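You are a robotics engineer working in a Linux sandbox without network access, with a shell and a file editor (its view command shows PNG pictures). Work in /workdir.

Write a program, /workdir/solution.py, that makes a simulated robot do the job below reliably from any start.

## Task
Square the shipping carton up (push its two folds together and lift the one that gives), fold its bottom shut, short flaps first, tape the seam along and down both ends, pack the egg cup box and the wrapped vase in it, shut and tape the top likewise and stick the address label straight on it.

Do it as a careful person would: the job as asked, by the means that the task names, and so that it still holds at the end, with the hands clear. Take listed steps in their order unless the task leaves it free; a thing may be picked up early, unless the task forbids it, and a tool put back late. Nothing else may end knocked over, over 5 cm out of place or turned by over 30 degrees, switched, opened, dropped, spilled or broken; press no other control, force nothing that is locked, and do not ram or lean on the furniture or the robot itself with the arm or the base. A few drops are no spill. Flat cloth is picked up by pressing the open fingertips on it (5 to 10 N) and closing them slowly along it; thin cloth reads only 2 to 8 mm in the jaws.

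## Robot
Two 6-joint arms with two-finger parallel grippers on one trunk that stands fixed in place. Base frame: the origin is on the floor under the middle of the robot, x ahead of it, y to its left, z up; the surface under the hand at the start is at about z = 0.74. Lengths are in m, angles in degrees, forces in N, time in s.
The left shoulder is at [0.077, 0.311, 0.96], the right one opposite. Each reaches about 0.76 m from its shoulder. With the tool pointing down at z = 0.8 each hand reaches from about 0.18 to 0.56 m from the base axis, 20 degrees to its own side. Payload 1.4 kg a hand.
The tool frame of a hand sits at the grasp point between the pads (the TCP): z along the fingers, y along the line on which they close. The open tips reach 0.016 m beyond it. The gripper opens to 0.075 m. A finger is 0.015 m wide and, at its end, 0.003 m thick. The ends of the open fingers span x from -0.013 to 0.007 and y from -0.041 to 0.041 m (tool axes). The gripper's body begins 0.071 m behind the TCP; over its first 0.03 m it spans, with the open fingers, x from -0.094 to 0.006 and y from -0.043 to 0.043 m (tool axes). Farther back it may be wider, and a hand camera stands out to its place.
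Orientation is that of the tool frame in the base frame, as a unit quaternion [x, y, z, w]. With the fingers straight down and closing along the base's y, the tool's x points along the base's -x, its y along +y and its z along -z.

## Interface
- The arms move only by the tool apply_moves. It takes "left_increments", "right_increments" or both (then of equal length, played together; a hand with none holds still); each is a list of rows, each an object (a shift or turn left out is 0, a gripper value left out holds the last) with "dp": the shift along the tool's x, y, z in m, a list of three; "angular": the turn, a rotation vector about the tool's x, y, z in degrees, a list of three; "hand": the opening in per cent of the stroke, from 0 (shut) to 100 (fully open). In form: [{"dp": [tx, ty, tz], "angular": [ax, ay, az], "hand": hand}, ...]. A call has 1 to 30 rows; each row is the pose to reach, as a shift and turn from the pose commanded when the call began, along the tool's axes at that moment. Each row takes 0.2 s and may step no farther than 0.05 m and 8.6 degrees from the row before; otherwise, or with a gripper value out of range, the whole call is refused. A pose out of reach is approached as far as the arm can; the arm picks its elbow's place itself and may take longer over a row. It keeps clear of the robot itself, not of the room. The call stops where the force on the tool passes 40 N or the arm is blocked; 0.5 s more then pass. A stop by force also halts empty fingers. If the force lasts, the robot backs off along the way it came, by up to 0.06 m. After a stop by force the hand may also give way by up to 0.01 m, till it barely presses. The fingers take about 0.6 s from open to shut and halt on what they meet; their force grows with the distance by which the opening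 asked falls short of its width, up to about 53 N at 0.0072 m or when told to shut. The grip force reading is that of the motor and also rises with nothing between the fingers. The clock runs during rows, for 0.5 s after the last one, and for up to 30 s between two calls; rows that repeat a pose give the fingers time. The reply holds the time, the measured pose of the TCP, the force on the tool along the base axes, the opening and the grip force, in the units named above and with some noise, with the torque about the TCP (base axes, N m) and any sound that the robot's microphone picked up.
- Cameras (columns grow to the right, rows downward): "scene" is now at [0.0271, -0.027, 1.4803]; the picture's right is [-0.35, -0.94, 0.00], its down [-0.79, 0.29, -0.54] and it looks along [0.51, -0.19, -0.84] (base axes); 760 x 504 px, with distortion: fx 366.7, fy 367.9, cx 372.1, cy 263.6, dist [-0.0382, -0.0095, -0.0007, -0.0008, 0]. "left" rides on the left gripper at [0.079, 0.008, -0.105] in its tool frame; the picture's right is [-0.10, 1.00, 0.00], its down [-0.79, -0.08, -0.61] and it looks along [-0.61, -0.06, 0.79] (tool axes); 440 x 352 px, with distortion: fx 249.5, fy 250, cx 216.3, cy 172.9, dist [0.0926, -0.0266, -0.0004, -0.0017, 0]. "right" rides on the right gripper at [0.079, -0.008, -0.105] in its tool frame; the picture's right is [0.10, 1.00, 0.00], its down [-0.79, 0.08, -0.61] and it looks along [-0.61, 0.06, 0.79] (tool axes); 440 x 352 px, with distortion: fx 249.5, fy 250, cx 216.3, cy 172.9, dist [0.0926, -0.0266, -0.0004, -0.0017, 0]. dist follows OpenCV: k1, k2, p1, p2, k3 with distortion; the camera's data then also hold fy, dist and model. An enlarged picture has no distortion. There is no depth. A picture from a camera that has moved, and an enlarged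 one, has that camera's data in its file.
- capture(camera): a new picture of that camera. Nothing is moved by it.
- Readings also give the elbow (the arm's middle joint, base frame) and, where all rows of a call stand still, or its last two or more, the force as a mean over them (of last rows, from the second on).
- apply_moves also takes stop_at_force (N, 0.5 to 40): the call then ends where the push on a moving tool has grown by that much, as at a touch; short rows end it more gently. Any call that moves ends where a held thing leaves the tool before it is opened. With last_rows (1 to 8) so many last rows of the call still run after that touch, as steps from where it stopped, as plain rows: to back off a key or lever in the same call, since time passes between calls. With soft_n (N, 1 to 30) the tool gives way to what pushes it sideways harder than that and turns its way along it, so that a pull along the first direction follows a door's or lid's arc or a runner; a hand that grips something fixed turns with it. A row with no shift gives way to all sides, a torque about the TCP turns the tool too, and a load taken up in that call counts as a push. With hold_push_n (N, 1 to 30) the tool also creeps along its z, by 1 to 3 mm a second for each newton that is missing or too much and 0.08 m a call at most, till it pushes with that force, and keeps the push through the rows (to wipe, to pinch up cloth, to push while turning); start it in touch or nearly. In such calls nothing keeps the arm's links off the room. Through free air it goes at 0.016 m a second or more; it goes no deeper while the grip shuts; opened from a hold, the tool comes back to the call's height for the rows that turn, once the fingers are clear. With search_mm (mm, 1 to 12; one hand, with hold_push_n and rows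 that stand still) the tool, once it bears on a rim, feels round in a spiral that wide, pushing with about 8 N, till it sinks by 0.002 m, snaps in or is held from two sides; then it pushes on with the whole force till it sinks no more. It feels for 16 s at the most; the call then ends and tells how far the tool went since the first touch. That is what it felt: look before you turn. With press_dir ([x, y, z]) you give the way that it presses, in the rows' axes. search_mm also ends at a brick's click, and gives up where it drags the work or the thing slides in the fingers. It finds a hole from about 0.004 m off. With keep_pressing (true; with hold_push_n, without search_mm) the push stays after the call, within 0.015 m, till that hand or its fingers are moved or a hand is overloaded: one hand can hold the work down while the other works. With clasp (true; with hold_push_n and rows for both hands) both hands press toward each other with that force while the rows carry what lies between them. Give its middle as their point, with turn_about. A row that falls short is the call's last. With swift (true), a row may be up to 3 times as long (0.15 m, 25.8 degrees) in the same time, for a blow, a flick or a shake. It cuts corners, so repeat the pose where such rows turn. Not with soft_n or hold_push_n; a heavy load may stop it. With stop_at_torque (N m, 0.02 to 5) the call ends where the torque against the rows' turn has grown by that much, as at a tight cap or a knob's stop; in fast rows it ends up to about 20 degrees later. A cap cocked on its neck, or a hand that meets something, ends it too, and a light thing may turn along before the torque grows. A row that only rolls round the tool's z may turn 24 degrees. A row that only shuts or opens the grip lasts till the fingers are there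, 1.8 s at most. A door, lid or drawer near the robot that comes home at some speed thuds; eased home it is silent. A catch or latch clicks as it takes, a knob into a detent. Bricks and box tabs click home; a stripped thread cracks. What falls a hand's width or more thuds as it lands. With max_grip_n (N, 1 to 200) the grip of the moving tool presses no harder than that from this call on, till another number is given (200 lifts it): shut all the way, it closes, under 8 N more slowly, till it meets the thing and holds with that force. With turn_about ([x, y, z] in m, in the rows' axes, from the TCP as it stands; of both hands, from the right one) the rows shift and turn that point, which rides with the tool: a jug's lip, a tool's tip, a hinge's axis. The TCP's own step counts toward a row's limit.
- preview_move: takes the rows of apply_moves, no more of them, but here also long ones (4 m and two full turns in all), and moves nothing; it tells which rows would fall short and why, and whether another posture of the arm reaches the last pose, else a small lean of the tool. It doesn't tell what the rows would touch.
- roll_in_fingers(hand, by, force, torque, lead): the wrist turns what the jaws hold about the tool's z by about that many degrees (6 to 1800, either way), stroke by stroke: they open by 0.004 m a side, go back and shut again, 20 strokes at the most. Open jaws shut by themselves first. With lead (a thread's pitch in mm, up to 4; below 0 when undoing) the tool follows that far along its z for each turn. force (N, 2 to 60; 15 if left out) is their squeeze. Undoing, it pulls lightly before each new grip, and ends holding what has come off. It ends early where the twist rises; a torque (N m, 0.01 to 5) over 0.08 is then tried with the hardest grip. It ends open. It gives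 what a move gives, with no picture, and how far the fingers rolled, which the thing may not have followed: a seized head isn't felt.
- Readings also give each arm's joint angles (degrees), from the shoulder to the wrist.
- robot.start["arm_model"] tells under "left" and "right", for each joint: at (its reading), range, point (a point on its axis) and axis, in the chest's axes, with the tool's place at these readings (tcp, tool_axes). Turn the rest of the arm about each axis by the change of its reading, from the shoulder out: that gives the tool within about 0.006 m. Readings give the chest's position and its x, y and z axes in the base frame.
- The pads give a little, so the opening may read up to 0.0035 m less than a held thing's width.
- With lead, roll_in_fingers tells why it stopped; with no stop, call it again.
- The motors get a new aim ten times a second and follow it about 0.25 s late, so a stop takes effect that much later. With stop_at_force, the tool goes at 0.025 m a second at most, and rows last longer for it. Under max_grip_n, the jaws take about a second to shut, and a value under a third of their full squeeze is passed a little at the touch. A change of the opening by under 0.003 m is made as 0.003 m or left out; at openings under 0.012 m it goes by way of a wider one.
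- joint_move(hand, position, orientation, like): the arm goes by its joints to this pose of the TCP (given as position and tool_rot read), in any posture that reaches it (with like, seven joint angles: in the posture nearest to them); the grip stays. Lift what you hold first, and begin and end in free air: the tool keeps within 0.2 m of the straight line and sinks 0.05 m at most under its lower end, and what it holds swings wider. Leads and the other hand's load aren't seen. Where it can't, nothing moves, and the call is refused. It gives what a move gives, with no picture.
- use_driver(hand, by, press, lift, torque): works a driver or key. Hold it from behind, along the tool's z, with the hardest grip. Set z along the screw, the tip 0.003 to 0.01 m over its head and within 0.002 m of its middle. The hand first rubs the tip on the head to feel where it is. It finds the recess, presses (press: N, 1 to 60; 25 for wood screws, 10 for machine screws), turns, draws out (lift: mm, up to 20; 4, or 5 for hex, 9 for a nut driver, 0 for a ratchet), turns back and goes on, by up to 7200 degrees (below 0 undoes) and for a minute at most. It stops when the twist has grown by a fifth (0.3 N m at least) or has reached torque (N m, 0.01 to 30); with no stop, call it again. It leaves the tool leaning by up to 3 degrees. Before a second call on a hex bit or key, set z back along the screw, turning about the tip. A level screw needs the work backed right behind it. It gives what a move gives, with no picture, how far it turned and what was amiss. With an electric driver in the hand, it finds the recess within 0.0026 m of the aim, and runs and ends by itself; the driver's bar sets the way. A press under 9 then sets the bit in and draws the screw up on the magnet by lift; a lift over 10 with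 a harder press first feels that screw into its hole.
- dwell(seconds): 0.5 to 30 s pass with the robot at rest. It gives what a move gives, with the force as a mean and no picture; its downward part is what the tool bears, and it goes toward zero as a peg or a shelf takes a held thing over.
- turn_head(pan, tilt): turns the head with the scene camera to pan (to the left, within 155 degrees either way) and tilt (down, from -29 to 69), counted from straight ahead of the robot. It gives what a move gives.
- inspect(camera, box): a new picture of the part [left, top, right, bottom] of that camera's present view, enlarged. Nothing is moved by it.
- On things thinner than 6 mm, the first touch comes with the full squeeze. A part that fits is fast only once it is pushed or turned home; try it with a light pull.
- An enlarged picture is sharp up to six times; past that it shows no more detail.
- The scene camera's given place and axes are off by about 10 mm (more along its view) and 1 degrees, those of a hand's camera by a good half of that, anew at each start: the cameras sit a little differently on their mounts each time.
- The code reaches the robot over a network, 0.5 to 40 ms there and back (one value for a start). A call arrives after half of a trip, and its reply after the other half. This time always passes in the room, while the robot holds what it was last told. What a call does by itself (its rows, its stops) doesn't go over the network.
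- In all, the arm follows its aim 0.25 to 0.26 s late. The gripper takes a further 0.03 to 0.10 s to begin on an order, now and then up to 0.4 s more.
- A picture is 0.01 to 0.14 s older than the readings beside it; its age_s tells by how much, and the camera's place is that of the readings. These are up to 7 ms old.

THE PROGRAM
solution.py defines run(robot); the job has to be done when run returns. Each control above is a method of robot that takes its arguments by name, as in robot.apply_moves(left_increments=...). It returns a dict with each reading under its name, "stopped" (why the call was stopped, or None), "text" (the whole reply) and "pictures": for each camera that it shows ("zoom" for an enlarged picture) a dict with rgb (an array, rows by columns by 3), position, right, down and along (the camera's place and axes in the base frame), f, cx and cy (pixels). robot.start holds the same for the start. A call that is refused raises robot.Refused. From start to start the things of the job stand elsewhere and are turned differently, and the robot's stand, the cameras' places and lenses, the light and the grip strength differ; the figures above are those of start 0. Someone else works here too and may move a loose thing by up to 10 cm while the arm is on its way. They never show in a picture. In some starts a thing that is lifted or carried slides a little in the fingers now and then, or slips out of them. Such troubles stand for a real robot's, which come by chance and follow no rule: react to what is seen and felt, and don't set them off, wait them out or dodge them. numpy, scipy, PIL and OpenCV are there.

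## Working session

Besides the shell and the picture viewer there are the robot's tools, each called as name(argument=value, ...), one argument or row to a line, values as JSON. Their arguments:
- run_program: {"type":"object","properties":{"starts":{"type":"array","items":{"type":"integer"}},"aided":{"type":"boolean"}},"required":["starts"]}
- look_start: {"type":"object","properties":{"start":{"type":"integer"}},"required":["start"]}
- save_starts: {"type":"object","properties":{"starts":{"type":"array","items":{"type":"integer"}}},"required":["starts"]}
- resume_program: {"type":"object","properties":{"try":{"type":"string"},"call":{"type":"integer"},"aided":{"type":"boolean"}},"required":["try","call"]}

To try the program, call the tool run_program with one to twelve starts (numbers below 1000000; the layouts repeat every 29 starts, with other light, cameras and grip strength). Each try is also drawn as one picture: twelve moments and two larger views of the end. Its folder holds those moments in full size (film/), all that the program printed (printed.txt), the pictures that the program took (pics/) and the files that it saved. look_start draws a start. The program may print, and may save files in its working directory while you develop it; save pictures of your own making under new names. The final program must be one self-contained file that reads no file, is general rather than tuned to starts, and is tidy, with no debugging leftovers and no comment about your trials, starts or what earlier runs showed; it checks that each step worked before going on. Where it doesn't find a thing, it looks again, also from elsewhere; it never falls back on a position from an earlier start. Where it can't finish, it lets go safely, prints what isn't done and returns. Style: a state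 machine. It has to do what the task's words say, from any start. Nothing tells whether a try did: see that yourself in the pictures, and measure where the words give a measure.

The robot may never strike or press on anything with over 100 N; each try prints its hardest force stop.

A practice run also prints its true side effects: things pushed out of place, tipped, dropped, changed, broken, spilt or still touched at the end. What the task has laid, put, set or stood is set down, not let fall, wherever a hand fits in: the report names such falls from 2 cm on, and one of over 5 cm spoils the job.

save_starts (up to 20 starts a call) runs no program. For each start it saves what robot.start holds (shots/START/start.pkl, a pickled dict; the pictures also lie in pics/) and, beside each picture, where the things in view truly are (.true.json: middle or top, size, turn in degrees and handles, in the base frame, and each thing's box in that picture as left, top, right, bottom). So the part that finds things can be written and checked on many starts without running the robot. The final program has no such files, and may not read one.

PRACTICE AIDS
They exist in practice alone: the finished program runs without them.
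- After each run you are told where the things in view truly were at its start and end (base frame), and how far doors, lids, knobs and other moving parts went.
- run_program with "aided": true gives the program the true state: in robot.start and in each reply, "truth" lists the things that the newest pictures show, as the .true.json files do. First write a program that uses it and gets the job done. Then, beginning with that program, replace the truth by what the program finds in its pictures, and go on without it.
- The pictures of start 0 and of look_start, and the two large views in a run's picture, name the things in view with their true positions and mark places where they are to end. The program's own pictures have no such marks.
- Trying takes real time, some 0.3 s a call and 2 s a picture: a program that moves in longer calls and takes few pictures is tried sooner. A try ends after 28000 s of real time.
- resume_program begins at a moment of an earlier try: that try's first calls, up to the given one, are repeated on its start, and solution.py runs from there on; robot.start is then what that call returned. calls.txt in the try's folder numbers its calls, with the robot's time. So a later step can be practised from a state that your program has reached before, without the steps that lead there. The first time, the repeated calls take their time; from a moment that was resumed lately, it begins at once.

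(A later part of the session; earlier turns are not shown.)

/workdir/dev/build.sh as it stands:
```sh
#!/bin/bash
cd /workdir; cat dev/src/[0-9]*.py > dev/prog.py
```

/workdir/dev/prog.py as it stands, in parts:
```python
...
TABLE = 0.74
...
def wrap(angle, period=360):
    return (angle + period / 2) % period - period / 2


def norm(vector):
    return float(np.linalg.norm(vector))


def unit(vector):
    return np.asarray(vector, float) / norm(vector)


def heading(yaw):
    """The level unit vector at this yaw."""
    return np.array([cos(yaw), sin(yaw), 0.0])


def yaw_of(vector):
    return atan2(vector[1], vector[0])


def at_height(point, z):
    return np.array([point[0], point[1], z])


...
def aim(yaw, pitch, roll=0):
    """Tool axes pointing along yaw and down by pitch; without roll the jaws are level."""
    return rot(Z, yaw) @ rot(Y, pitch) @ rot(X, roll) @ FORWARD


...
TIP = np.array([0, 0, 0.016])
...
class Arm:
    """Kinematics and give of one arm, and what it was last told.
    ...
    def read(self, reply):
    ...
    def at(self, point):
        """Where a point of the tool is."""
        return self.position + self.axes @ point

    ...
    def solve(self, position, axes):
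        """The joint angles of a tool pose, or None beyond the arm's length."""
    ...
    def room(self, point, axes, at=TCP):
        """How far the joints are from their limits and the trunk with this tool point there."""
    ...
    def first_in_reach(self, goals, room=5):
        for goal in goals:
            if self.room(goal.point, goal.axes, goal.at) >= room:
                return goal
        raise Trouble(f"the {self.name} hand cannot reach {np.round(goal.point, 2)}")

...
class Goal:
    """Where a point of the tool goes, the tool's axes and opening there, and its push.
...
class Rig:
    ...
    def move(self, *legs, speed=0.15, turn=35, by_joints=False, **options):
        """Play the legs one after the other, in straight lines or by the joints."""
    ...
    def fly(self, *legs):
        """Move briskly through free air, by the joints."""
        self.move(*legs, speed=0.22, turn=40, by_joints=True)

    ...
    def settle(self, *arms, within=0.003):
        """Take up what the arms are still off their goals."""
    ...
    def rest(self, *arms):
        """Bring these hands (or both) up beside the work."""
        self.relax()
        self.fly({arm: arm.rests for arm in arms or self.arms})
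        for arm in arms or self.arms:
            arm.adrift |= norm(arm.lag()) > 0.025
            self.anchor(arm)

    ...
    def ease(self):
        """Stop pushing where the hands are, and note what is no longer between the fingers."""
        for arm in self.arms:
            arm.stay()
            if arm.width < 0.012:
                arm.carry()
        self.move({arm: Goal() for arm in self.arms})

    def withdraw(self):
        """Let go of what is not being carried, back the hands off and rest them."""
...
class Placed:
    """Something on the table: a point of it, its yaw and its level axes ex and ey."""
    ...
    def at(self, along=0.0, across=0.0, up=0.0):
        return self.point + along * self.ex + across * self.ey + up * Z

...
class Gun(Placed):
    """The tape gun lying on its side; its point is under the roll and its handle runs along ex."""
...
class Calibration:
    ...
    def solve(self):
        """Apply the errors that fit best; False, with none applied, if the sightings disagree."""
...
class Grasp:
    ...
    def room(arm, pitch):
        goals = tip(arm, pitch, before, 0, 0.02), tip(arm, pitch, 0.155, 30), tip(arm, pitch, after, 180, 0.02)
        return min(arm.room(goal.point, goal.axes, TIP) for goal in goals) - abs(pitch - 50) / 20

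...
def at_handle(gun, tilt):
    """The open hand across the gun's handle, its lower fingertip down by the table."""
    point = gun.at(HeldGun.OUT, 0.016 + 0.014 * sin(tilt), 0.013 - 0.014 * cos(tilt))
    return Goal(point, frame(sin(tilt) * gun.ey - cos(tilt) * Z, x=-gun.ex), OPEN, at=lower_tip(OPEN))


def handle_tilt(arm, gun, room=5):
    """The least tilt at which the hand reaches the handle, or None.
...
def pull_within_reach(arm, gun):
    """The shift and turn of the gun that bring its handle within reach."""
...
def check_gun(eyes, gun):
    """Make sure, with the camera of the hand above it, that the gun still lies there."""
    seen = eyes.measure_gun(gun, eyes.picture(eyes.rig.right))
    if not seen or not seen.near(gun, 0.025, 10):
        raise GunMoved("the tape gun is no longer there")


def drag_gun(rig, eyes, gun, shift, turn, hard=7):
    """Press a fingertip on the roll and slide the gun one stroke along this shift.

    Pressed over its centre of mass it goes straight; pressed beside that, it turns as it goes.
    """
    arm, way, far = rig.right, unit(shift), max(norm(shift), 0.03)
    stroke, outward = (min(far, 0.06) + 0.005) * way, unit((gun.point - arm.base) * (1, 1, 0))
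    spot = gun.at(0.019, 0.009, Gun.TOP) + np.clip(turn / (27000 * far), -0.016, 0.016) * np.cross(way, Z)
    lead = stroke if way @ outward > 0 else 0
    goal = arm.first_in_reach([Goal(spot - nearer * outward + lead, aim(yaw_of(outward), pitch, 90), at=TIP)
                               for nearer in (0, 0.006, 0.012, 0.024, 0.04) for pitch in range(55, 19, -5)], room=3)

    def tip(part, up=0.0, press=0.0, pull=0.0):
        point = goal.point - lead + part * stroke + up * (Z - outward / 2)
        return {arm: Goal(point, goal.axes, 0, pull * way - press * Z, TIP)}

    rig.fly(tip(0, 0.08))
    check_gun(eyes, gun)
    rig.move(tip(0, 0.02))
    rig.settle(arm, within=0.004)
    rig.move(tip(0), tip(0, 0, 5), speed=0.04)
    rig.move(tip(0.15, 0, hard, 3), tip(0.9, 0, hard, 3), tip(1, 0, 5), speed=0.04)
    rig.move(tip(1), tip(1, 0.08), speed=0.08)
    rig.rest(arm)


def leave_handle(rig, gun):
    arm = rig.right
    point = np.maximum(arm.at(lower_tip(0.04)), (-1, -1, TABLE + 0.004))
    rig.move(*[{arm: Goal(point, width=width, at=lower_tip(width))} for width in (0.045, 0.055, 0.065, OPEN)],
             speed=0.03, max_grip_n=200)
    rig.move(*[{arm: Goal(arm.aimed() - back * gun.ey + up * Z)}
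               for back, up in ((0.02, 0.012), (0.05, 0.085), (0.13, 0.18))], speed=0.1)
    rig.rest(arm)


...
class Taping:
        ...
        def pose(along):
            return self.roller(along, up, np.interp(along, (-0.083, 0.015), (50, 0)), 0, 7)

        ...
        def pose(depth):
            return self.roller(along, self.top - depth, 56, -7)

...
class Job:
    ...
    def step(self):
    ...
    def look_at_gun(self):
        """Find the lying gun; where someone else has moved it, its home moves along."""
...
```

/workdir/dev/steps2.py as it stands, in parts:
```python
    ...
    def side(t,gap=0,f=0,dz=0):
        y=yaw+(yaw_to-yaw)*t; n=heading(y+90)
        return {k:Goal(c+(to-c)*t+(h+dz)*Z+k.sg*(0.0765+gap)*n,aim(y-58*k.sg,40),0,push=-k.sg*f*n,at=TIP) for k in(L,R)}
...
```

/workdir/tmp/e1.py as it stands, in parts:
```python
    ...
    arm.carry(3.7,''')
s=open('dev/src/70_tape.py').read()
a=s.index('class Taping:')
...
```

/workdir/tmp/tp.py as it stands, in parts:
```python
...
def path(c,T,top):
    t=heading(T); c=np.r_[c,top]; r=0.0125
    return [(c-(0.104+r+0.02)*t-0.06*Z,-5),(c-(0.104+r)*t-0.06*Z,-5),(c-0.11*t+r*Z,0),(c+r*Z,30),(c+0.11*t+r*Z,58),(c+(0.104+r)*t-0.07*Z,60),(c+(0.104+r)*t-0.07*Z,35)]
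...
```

run_program(
  starts=[20,26],
  aided=true,
)

```text
start 20: the program ran to its end; ended at 153 s after 114 calls; force stops 0; side effects: none; picture: runs/125_start20/film.png
truly, at the start (base frame, m): egg cup box middle [0.542, 0.18, 0.763], turned -159.0 degrees; shipping carton inside top [0.429, -0.027, 0.813], turned -101.0 degrees; wrapped vase middle [0.675, 0.145, 0.762], turned -114.0 degrees; address label middle [0.356, -0.326, 0.815], turned -106.0 degrees; shipping carton back bottom flap middle [0.362, -0.157, 0.751], turned to 0.0 degrees (shut 90.0, open 0.0); label feeder middle [0.381, -0.333, 0.777], turned -106.0 degrees; shipping carton back wall middle [0.45, -0.173, 0.751], turned to 178.0 degrees (shut 90.0, open 0.0); shipping carton front bottom flap middle [0.388, -0.019, 0.742], turned to 0.0 degrees (shut 90.0, open 0.0); shipping carton left bottom flap middle [0.398, 0.009, 0.748], turned to 0.0 degrees (shut 90.0, open 0.0); shipping carton back top flap middle [0.537, -0.19, 0.751], turned to 0.0 degrees (shut 90.0, open 0.0); shipping carton left wall middle [0.481, -0.006, 0.748], turned to 2.0 degrees (shut 90.0, open 0.0); shipping carton front top flap middle [0.563, -0.052, 0.742], turned to 0.0 degrees (shut 90.0, open 0.0); shipping carton left top flap middle [0.565, -0.022, 0.748], turned to 0.0 degrees (shut 90.0, open 0.0)
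truly, at the end (base frame, m): egg cup box middle [0.542, 0.18, 0.763], turned -159.0 degrees; wrapped vase middle [0.675, 0.145, 0.762], turned -114.0 degrees; red tape gun middle [0.784, -0.404, 0.769], turned 84.0 degrees; leaflet middle [0.858, 0.002, 0.873], turned -90.0 degrees; underglaze jar middle [1.15, -0.53, 0.89], turned 109.0 degrees; underglaze jar lid middle [1.15, -0.53, 0.916], turned 109.0 degrees
truly, parts that move: shipping carton back bottom flap turns from 90 (shut) to 0 (open) degrees: 0 at the start, 0 to 0 on the way, 0 at the end; shipping carton back wall turns from 90 (shut) to 0 (open) degrees: 178 at the start, 178 to 178 on the way, 178 at the end; shipping carton front bottom flap turns from 90 (shut) to 0 (open) degrees: 0 at the start, 0 to 0 on the way, 0 at the end; shipping carton left bottom flap turns from 90 (shut) to 0 (open) degrees: 0 at the start, 0 to 0 on the way, 0 at the end; shipping carton back top flap turns from 90 (shut) to 0 (open) degrees: 0 at the start, 0 to 0 on the way, 0 at the end; shipping carton left wall turns from 90 (shut) to 0 (open) degrees: 2 at the start, 2 to 2 on the way, 2 at the end; shipping carton front top flap turns from 90 (shut) to 0 (open) degrees: 0 at the start, 0 to 0 on the way, 0 at the end; shipping carton left top flap turns from 90 (shut) to 0 (open) degrees: 0 at the start, 0 to 0 on the way, 0 at the end
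39 a180 30mm P4.5 r90 p20 stopped in row 5 (right hand): the arm was block
51 a180 40mm P11 r90 p20 stopped in row 5 (right hand): the arm was block
64 a125 40mm P9 r90 p20 stopped in row 5 (right hand): the arm was block
77 a180 40mm P11 r112 p20 [-2 t0 y1 u22 v11 z60][8 t9 y0 u19 v-19 z57]
85 a180 40mm P9 r90 p20 [0 t0 y0 u20 v12 z54][13 t9 y0 u19 v-15 z55]
94 a180 40mm P9 r90 p20 stopped in row 5 (right hand): the arm was block
106 a180 1mm P4.5 r90 p35 [0 t0 y0 u0 v1 z59]

start 26: the program ran to its end; ended at 131 s after 128 calls; force stops 1, the hardest at 40 N; side effects: none; picture: runs/125_start26/film.png
truly, at the start (base frame, m): shipping carton middle [0.5, 0.148, 0.742], turned -67.0 degrees; egg cup box middle [0.506, 0.341, 0.763], turned 75.0 degrees; shipping carton inside top [0.457, 0.13, 0.813], turned -67.0 degrees; wrapped vase middle [0.688, 0.342, 0.762], turned -55.0 degrees; address label middle [0.489, -0.226, 0.815], turned -92.0 degrees; shipping carton left bottom flap middle [0.41, 0.143, 0.748], turned to 0.0 degrees (shut 90.0, open 0.0); shipping carton left wall middle [0.489, 0.176, 0.748], turned to 2.0 degrees (shut 90.0, open 0.0); shipping carton front bottom flap middle [0.419, 0.113, 0.742], turned to 0.0 degrees (shut 90.0, open 0.0); shipping carton back bottom flap middle [0.473, -0.016, 0.751], turned to 0.0 degrees (shut 90.0, open 0.0); shipping carton left top flap middle [0.567, 0.209, 0.748], turned to 0.0 degrees (shut 90.0, open 0.0); shipping carton right bottom flap middle [0.488, -0.042, 0.744], turned to -0.0 degrees (shut 90.0, open 0.0); shipping carton front top flap middle [0.582, 0.182, 0.742], turned to 0.0 degrees (shut 90.0, open 0.0); label feeder middle [0.515, -0.227, 0.777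], turned -92.0 degrees; shipping carton back wall middle [0.555, 0.019, 0.751], turned to 178.0 degrees (shut 90.0, open 0.0); shipping carton back top flap middle [0.637, 0.054, 0.751], turned to 0.0 degrees (shut 90.0, open 0.0)
truly, at the end (base frame, m): shipping carton middle [0.5, 0.148, 0.742], turned -67.0 degrees; egg cup box middle [0.506, 0.341, 0.763], turned 75.0 degrees; wrapped vase middle [0.688, 0.342, 0.762], turned -55.0 degrees; address label middle [0.489, -0.226, 0.815], turned -92.0 degrees; red tape gun middle [0.831, -0.247, 0.769], turned 64.0 degrees; label feeder middle [0.515, -0.227, 0.777], turned -92.0 degrees; shipping carton back top flap middle [0.637, 0.054, 0.751], turned to 0.0 degrees (shut 90.0, open 0.0); shipping carton left bottom flap middle [0.41, 0.143, 0.748], turned to 0.0 degrees (shut 90.0, open 0.0); shipping carton left wall middle [0.489, 0.176, 0.748], turned to 2.0 degrees (shut 90.0, open 0.0); shipping carton back wall middle [0.555, 0.019, 0.751], turned to 178.0 degrees (shut 90.0, open 0.0); shipping carton front bottom flap middle [0.419, 0.113, 0.742], turned to 0.0 degrees (shut 90.0, open 0.0); shipping carton left top flap middle [0.567, 0.209, 0.748], turned to 0.0 degrees (shut 90.0, open 0.0); shipping carton back bottom flap middle [0.473, -0.016, 0.751], turned to 0.0 degrees (shut 90.0, open 0.0); shipping carton front top flap middle [0.582, 0.182, 0.742], turned to 0.0 degrees (shut 90.0, open 0.0); leaflet middle [0.906, 0.155, 0.873], turned -90.0 degrees; underglaze jar middle [1.2, -0.33, 0.89], turned 109.0 degrees
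truly, parts that move: shipping carton left bottom flap turns from 90 (shut) to 0 (open) degrees: 0 at the start, 0 to 0 on the way, 0 at the end; shipping carton left wall turns from 90 (shut) to 0 (open) degrees: 2 at the start, 2 to 2 on the way, 2 at the end; shipping carton front bottom flap turns from 90 (shut) to 0 (open) degrees: 0 at the start, 0 to 0 on the way, 0 at the end; shipping carton back bottom flap turns from 90 (shut) to 0 (open) degrees: 0 at the start, 0 to 0 on the way, 0 at the end; shipping carton left top flap turns from 90 (shut) to 0 (open) degrees: 0 at the start, 0 to 0 on the way, 0 at the end; shipping carton right bottom flap turns from 90 (shut) to 0 (open) degrees: -0 at the start, -0 to -0 on the way, -0 at the end; shipping carton front top flap turns from 90 (shut) to 0 (open) degrees: 0 at the start, 0 to 0 on the way, 0 at the end; shipping carton back wall turns from 90 (shut) to 0 (open) degrees: 178 at the start, 178 to 178 on the way, 178 at the end
39 a180 1mm P4.5 r90 p40 [0 t0 y0 u-2 v2 z59]
45 a180 40mm P4.5 r90 p35 [0 t0 y0 u18 v30 z54][0 t0 y0 u22 v17 z39][1 t0 y0 u22 v18 z55][4 t0 y0 u24 v13 z56][5 t0 y0 u26 v8 z56][6 t0 y0 u29 v1 z56]
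64 a180 50mm P9 r90 p35 [0 t0 y0 u20 v25 z55][27 t0 y-8 u28 v7 z57]
75 a0 40mm P6 r90 p45 [1 t0 y0 u18 v-17 z54][11 t0 y0 u18 v-15 z54][13 t0 y0 u15 v-10 z54][14 t0 y0 u12 v-4 z54][20 t0 y-1 u13 v-2 z54][26 t0 y-2 u12 v0 z54]
93 a0 50mm P10 r90 p35 [0 t0 y0 u18 v-14 z55][29 t0 y-1 u4 v13 z84]
102 a180 50mm P11 r90 p35 [0 t0 y0 u19 v0 z54]stopped in row 11 (right hand): the force on the
117 a0 50mm P11 r90 p20 [1 t0 y0 u29 v-15 z54][26 t0 y0 u13 v15 z93]
```

```bash
cd /workdir; python3 - <<'E'
import sys,re; sys.path.insert(0,'dev'); from ed import sub
s=open('dev/src/70_tape.py').read()
old=s[s.index('def drag_gun'):s.index('def leave_handle')]
sub('70',old,'''def drag_gun(rig, eyes, gun, far, turning=False):
    """Press a fingertip on the roll and draw the gun nearer.

    The finger lies aslant behind the roll's knob, or the stroke does, so that it cannot slip far.
    Pressed on the rim by the handle instead, the gun turns clockwise as it comes.
    """
    arm, outward = rig.right, yaw_of(gun.point - rig.right.base)

    def beside_knob(slant, pitch, past):
        spot = gun.at(0.042, 0.008) if turning else Placed(*gun.point[:2], outward + slant).at(past, -0.024)
        return Goal(spot + Gun.TOP * Z, aim(outward + slant, pitch, 90), at=TIP)

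    poses = sorted(itertools.product(range(0, 46, 5), range(20, 39, 3)), key=lambda pose: -pose[0] - pose[1])
    goal = arm.first_in_reach([beside_knob(*pose, past) for past in (0.011, 0.005, 0) for pose in poses], room=2)
    hand = yaw_of(goal.axes[:, 2])
    way = -heading(outward if turning else min(outward, hand - 40))
    seat = 0.011 * (way if turning else heading(hand + 90))

    def tip(shift, up=0.0, press=0.0, pull=0.0):
        return {arm: Goal(goal.point + shift + up * (Z - heading(outward) / 2), goal.axes, 0,
                          pull * way - press * Z, TIP)}

    rig.fly(tip(0, 0.08))
    check_gun(eyes, gun)
    rig.move(tip(0, 0.015))
    rig.settle(arm)
    rig.move(tip(0), tip(0, 0, 3), speed=0.04)
    end = seat + far * way
    rig.move(tip(seat, 0, 5.5, 2), tip(seat + 0.1 * far * way, 0, 6, 3.5), tip(end, 0, 6, 3.5),
             tip(end + 0.005 * way, 0, 3), speed=0.04)
    rig.move(tip(end), tip(end, 0.08), speed=0.08)
    rig.rest(arm)


def nudge_gun(rig, eyes, gun, spot, shift):
    """Push the gun with a fingertip at this spot of its side."""
    arm, way = rig.right, unit(shift)
    outward = yaw_of(spot - arm.base)
    goal = arm.first_in_reach([Goal(spot + part * shift + 0.032 * Z, aim(outward, pitch, 90), at=TIP)
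                               for part in (1, 0.8, 0.6, 0.4) for pitch in range(50, 24, -5)], room=4)

    def tip(point, up=0.032, push=0.0):
        return {arm: Goal(at_height(point, TABLE + up), goal.axes, 0, push * way, TIP)}

    rig.fly(tip(spot - 0.04 * way, 0.13))
    check_gun(eyes, gun)
    rig.move(tip(spot - 0.018 * way))
    rig.settle(arm)
    rig.move(tip(spot), tip(spot + 0.005 * way, push=1.5), tip(goal.point, push=1.5), speed=0.04)
    rig.move(tip(goal.point - 0.02 * way), tip(goal.point - 0.04 * way, 0.13), speed=0.08)
    rig.rest(arm)


''')
E
sh dev/build.sh
cat > dev/drag.py <<'E'
job.step(); arm=rig.right
def show(tag): t=T['red tape gun']; print(tag,t['centre'],t['yaw'],t['tilt'])
def do(tag,f,*a):
    n=px.n; g=job.gun
    try: f(rig,eyes,g,*a)
    except Trouble as e: print(str(e)[:80]); rig.ease(); rig.withdraw()
    job.look_at_gun(); print(n,tag,'got',((job.gun.at(0.019,0.009)-g.at(0.019,0.009))[:2]*1000).round(),round(job.gun.yaw-g.yaw))
job.look_at_gun(); show('home'); home=job.gun_home
for _ in range(5):
    if handle_tilt(rig.right,job.gun): break
    shift,turn=pull_within_reach(rig.right,job.gun); far=min(norm(shift),0.055); g=job.gun
    turning=wrap(g.yaw-yaw_of(g.point-arm.base))>-72 and norm((g.point-arm.base)[:2])<0.68
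    do(f'pull {far*1000:.0f} {turning}',drag_gun,0.035 if turning else far,turning)
show('near')
for _ in range(4):
    gun=job.gun; turn=wrap(home.yaw-gun.yaw); shift=home.centre-gun.centre
    if norm(shift)<0.025 and abs(turn)<15: break
    if turn>12: do(f'handle {turn:.0f}',nudge_gun,gun.at(0.13,0.016),np.radians(turn)*0.125*gun.ey)
    else:
        way=unit(shift); side=(gun.at(0.017,0.009)-gun.point)@np.cross(way,Z)+np.clip(turn/1500,-0.02,0.004)
        do(f'roll {(shift[:2]*1000).round()} {turn:.0f}',nudge_gun,gun.point+side*np.cross(way,Z)-np.sqrt(Gun.RADIUS**2-side**2)*way,min(norm(shift),0.07)*way)
show('back'); px.turn_head(pan=150,tilt=-20); px.capture(camera='scene')
E
echo '{"snap":{"drag_gun":["hand",0.35,"red tape gun"],"nudge_gun":["hand",0.35,"red tape gun"]},"script":"drag.py"}' > dev/cfg.json
cat > tmp/r2.py <<'E'
import sys; sys.path.insert(0,'/workdir/dev')
from prog import *
a=Arm('right')
for x in (0.55,0.6,0.64,0.66,0.68):
  for y in(-0.25,-0.38):
    print(x,y,[ (yaw,round(max(a.room(h.point,h.axes,h.at) for h in [at_handle(Gun(x,y,yaw),t) for t in range(31,36)]))) for yaw in range(-55,-131,-10)])
h=at_handle(Gun(.571,-.385,-66),31); print(a.solve(h.point-h.axes@h.at,h.axes))
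E
python3 tmp/r2.py
```

```text
0.55 -0.25 [(-55, 28), (-65, 43), (-75, 51), (-85, 42), (-95, 33), (-105, 24), (-115, 14), (-125, 3)]
0.55 -0.38 [(-55, -90), (-65, 15), (-75, 34), (-85, 48), (-95, 46), (-105, 38), (-115, 28), (-125, 19)]
0.6 -0.25 [(-55, -90), (-65, 11), (-75, 33), (-85, 41), (-95, 32), (-105, 23), (-115, 13), (-125, 3)]
0.6 -0.38 [(-55, -90), (-65, -90), (-75, -90), (-85, 24), (-95, 40), (-105, 35), (-115, 26), (-125, 17)]
0.64 -0.25 [(-55, -90), (-65, -90), (-75, -90), (-85, 25), (-95, 32), (-105, 22), (-115, 13), (-125, 2)]
0.64 -0.38 [(-55, -90), (-65, -90), (-75, -90), (-85, -90), (-95, 17), (-105, 34), (-115, 25), (-125, 15)]
0.66 -0.25 [(-55, -90), (-65, -90), (-75, -90), (-85, 7), (-95, 29), (-105, 22), (-115, 13), (-125, 2)]
0.66 -0.38 [(-55, -90), (-65, -90), (-75, -90), (-85, -90), (-95, -90), (-105, 23), (-115, 24), (-125, 15)]
0.68 -0.25 [(-55, -90), (-65, -90), (-75, -90), (-85, -90), (-95, 14), (-105, 22), (-115, 12), (-125, 2)]
0.68 -0.38 [(-55, -90), (-65, -90), (-75, -90), (-85, -90), (-95, -90), (-105, 5), (-115, 24), (-125, 14)]
None
```

run_program(
  starts=[20,14,26],
  aided=true,
)

```text
start 20: the program ran to its end; ended at 247 s after 230 calls; force stops 4, the hardest at 40 N; side effects: none; picture: runs/126_start20/film.png
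truly, at the start (base frame, m): egg cup box middle [0.542, 0.18, 0.763], turned -159.0 degrees; shipping carton inside top [0.429, -0.027, 0.813], turned -101.0 degrees; wrapped vase middle [0.675, 0.145, 0.762], turned -114.0 degrees; address label middle [0.356, -0.326, 0.815], turned -106.0 degrees; shipping carton back bottom flap middle [0.362, -0.157, 0.751], turned to 0.0 degrees (shut 90.0, open 0.0); label feeder middle [0.381, -0.333, 0.777], turned -106.0 degrees; shipping carton back wall middle [0.45, -0.173, 0.751], turned to 178.0 degrees (shut 90.0, open 0.0); shipping carton front bottom flap middle [0.388, -0.019, 0.742], turned to 0.0 degrees (shut 90.0, open 0.0); shipping carton left bottom flap middle [0.398, 0.009, 0.748], turned to 0.0 degrees (shut 90.0, open 0.0); shipping carton back top flap middle [0.537, -0.19, 0.751], turned to 0.0 degrees (shut 90.0, open 0.0); shipping carton left wall middle [0.481, -0.006, 0.748], turned to 2.0 degrees (shut 90.0, open 0.0); shipping carton front top flap middle [0.563, -0.052, 0.742], turned to 0.0 degrees (shut 90.0, open 0.0); shipping carton left top flap middle [0.565, -0.022, 0.748], turned to 0.0 degrees (shut 90.0, open 0.0)
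truly, at the end (base frame, m): shipping carton middle [0.475, -0.036, 0.742], turned -101.0 degrees; egg cup box middle [0.542, 0.18, 0.763], turned -159.0 degrees; shipping carton inside top [0.429, -0.027, 0.813], turned -101.0 degrees; wrapped vase middle [0.675, 0.145, 0.762], turned -114.0 degrees; address label middle [0.357, -0.326, 0.815], turned -107.0 degrees; label feeder middle [0.382, -0.333, 0.777], turned -107.0 degrees; shipping carton back bottom flap middle [0.362, -0.157, 0.751], turned to 0.0 degrees (shut 90.0, open 0.0); shipping carton back wall middle [0.45, -0.173, 0.751], turned to 178.0 degrees (shut 90.0, open 0.0); shipping carton back top flap middle [0.537, -0.19, 0.751], turned to 0.0 degrees (shut 90.0, open 0.0); red tape gun middle [0.601, -0.261, 0.769], turned 41.0 degrees; shipping carton left bottom flap middle [0.398, 0.009, 0.748], turned to 0.0 degrees (shut 90.0, open 0.0)
truly, parts that move: shipping carton back bottom flap turns from 90 (shut) to 0 (open) degrees: 0 at the start, 0 to 0 on the way, 0 at the end; shipping carton back wall turns from 90 (shut) to 0 (open) degrees: 178 at the start, 178 to 178 on the way, 178 at the end; shipping carton front bottom flap turns from 90 (shut) to 0 (open) degrees: 0 at the start, 0 to 0 on the way, 0 at the end; shipping carton left bottom flap turns from 90 (shut) to 0 (open) degrees: 0 at the start, 0 to 0 on the way, 0 at the end; shipping carton back top flap turns from 90 (shut) to 0 (open) degrees: 0 at the start, 0 to 0 on the way, 0 at the end; shipping carton left wall turns from 90 (shut) to 0 (open) degrees: 2 at the start, 2 to 2 on the way, 2 at the end; shipping carton front top flap turns from 90 (shut) to 0 (open) degrees: 0 at the start, 0 to 0 on the way,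 0 at the end; shipping carton left top flap turns from 90 (shut) to 0 (open) degrees: 0 at the start, 0 to 0 on the way, 0 at the end
home [0.818, -0.408, 0.769] 92.0 0
41 pull 55 False got [-14.  25.] -6
60 pull 55 False got [-35.  40.] -9
77 pull 55 False got [-40.  33.] -20
100 pull 55 False got [-50.  28.] -14
121 pull 55 False got [-63.  12.] -2
near [0.601, -0.261, 0.769] 41.0 0
the move was stopped: stopped in row 4 (right hand): the force on the tool passe
138 handle 51 got [-0.  0.] 0
the move was stopped: stopped in row 1 (right hand): the force on the tool passe
155 handle 51 got [-0.  0.] 0
the move was stopped: stopped in row 1 (right hand): the force on the tool passe
180 handle 51 got [0. 0.] 0
the move was stopped: stopped in row 1 (right hand): the force on the tool passe
203 handle 51 got [0. 0.] 0
back [0.601, -0.261, 0.769] 41.0 0

start 14: the program ran to its end; ended at 181 s after 177 calls; force stops 0; side effects: none; picture: runs/126_start14/film.png
truly, at the start (base frame, m): egg cup box middle [0.427, 0.344, 0.763], turned -148.0 degrees; shipping carton inside top [0.408, 0.143, 0.813], turned -129.0 degrees; wrapped vase middle [0.58, 0.31, 0.762], turned -15.0 degrees; address label middle [0.432, -0.286, 0.815], turned -58.0 degrees; shipping carton right wall middle [0.337, -0.019, 0.744], turned to 2.0 degrees (shut 90.0, open 0.0); shipping carton back wall middle [0.356, 0.005, 0.751], turned to 178.0 degrees (shut 90.0, open 0.0); shipping carton right bottom flap middle [0.271, 0.035, 0.744], turned to -0.0 degrees (shut 90.0, open 0.0); shipping carton back bottom flap middle [0.287, 0.061, 0.751], turned to 0.0 degrees (shut 90.0, open 0.0); shipping carton left bottom flap middle [0.398, 0.19, 0.748], turned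 to 0.0 degrees (shut 90.0, open 0.0); shipping carton front bottom flap middle [0.376, 0.169, 0.742], turned to 0.0 degrees (shut 90.0, open 0.0); shipping carton back top flap middle [0.425, -0.052, 0.751], turned to 0.0 degrees (shut 90.0, open 0.0); shipping carton left wall middle [0.464, 0.136, 0.748], turned to 2.0 degrees (shut 90.0, open 0.0); shipping carton front top flap middle [0.513, 0.057, 0.742], turned to 0.0 degrees (shut 90.0, open 0.0); label feeder middle [0.455, -0.273, 0.777], turned -58.0 degrees; shipping carton left top flap middle [0.529, 0.082, 0.748], turned to 0.0 degrees (shut 90.0, open 0.0)
truly, at the end (base frame, m): egg cup box middle [0.427, 0.344, 0.763], turned -148.0 degrees; wrapped vase middle [0.58, 0.31, 0.762], turned -15.0 degrees; address label middle [0.432, -0.287, 0.815], turned -59.0 degrees; label feeder middle [0.454, -0.273, 0.777], turned -59.0 degrees; shipping carton right top flap middle [0.403, -0.073, 0.744], turned to -0.0 degrees (shut 90.0, open 0.0); shipping carton back top flap middle [0.425, -0.052, 0.751], turned to 0.0 degrees (shut 90.0, open 0.0); shipping carton back wall middle [0.356, 0.005, 0.751], turned to 178.0 degrees (shut 90.0, open 0.0)
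truly, parts that move: shipping carton right wall turns from 90 (shut) to 0 (open) degrees: 2 at the start, 2 to 2 on the way, 2 at the end; shipping carton back wall turns from 90 (shut) to 0 (open) degrees: 178 at the start, 178 to 178 on the way, 178 at the end; shipping carton right bottom flap turns from 90 (shut) to 0 (open) degrees: -0 at the start, -0 to -0 on the way, -0 at the end; shipping carton back bottom flap turns from 90 (shut) to 0 (open) degrees: 0 at the start, 0 to 0 on the way, 0 at the end; shipping carton left bottom flap turns from 90 (shut) to 0 (open) degrees: 0 at the start, 0 to 0 on the way, 0 at the end; shipping carton front bottom flap turns from 90 (shut) to 0 (open) degrees: 0 at the start, 0 to 0 on the way, 0 at the end; shipping carton back top flap turns from 90 (shut) to 0 (open) degrees: 0 at the start, 0 to 0 on the way, 0 at the end; shipping carton left wall turns from 90 (shut) to 0 (open) degrees: 2 at the start, 2 to 2 on the way, 2 at the end
home [0.804, -0.289, 0.769] 117.0 0
41 pull 55 False got [-41.  34.] -4
64 pull 55 False got [-57.  17.] -3
87 pull 40 False got [-3.  1.] 0
110 pull 40 False got [-47.   8.] 1
near [0.654, -0.23, 0.769] 112.0 0
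133 roll [149. -60.] 5 got [63. -7.] 15
154 roll [ 83. -55.] -10 got [ 69. -42.] -5
back [0.789, -0.276, 0.769] 122.0 0

start 26: the program ran to its end; ended at 160 s after 144 calls; force stops 1, the hardest at 40 N; side effects: none; picture: runs/126_start26/film.png
truly, at the start (base frame, m): shipping carton middle [0.5, 0.148, 0.742], turned -67.0 degrees; egg cup box middle [0.506, 0.341, 0.763], turned 75.0 degrees; shipping carton inside top [0.457, 0.13, 0.813], turned -67.0 degrees; wrapped vase middle [0.688, 0.342, 0.762], turned -55.0 degrees; address label middle [0.489, -0.226, 0.815], turned -92.0 degrees; shipping carton left bottom flap middle [0.41, 0.143, 0.748], turned to 0.0 degrees (shut 90.0, open 0.0); shipping carton left wall middle [0.489, 0.176, 0.748], turned to 2.0 degrees (shut 90.0, open 0.0); shipping carton front bottom flap middle [0.419, 0.113, 0.742], turned to 0.0 degrees (shut 90.0, open 0.0); shipping carton back bottom flap middle [0.473, -0.016, 0.751], turned to 0.0 degrees (shut 90.0, open 0.0); shipping carton left top flap middle [0.567, 0.209, 0.748], turned to 0.0 degrees (shut 90.0, open 0.0); shipping carton right bottom flap middle [0.488, -0.042, 0.744], turned to -0.0 degrees (shut 90.0, open 0.0); shipping carton front top flap middle [0.582, 0.182, 0.742], turned to 0.0 degrees (shut 90.0, open 0.0); label feeder middle [0.515, -0.227, 0.777], turned -92.0 degrees; shipping carton back wall middle [0.555, 0.019, 0.751], turned to 178.0 degrees (shut 90.0, open 0.0); shipping carton back top flap middle [0.637, 0.054, 0.751], turned to 0.0 degrees (shut 90.0, open 0.0)
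truly, at the end (base frame, m): shipping carton middle [0.5, 0.148, 0.742], turned -67.0 degrees; egg cup box middle [0.506, 0.341, 0.763], turned 75.0 degrees; wrapped vase middle [0.688, 0.342, 0.762], turned -55.0 degrees; address label middle [0.489, -0.226, 0.815], turned -92.0 degrees; label feeder middle [0.515, -0.227, 0.777], turned -92.0 degrees; shipping carton left bottom flap middle [0.41, 0.143, 0.748], turned to 0.0 degrees (shut 90.0, open 0.0); shipping carton left wall middle [0.489, 0.176, 0.748], turned to 2.0 degrees (shut 90.0, open 0.0); shipping carton front bottom flap middle [0.419, 0.113, 0.742], turned to 0.0 degrees (shut 90.0, open 0.0); shipping carton left top flap middle [0.567, 0.209, 0.748], turned to 0.0 degrees (shut 90.0, open 0.0); shipping carton front top flap middle [0.582, 0.182, 0.742], turned to 0.0 degrees (shut 90.0, open 0.0); shipping carton right bottom flap middle [0.488, -0.042, 0.744], turned to -0.0 degrees (shut 90.0, open 0.0); shipping carton back bottom flap middle [0.473, -0.016, 0.751], turned to 0.0 degrees (shut 90.0, open 0.0)
truly, parts that move: shipping carton left bottom flap turns from 90 (shut) to 0 (open) degrees: 0 at the start, 0 to 0 on the way, 0 at the end; shipping carton left wall turns from 90 (shut) to 0 (open) degrees: 2 at the start, 2 to 2 on the way, 2 at the end; shipping carton front bottom flap turns from 90 (shut) to 0 (open) degrees: 0 at the start, 0 to 0 on the way, 0 at the end; shipping carton back bottom flap turns from 90 (shut) to 0 (open) degrees: 0 at the start, 0 to 0 on the way, 0 at the end; shipping carton left top flap turns from 90 (shut) to 0 (open) degrees: 0 at the start, 0 to 0 on the way, 0 at the end; shipping carton right bottom flap turns from 90 (shut) to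 0 (open) degrees: -0 at the start, -0 to -0 on the way, -0 at the end; shipping carton front top flap turns from 90 (shut) to 0 (open) degrees: 0 at the start, 0 to 0 on the way, 0 at the end; shipping carton back wall turns from 90 (shut) to 0 (open) degrees: 178 at the start, 178 to 178 on the way, 178 at the end
home [0.787, -0.256, 0.769] 75.0 0
41 pull 55 False got [-13.  14.] -3
the move was stopped: stopped in row 3 (right hand): the force on the tool passe
62 pull 55 False got [ 1. -0.] 0
79 pull 55 False got [-12.  18.] -1
102 pull 55 False got [-36.  20.] -3
near [0.723, -0.203, 0.769] 69.0 0
125 roll [ 62. -52.] 6 got [ 66. -34.] 14
back [0.795, -0.238, 0.769] 83.0 0
```

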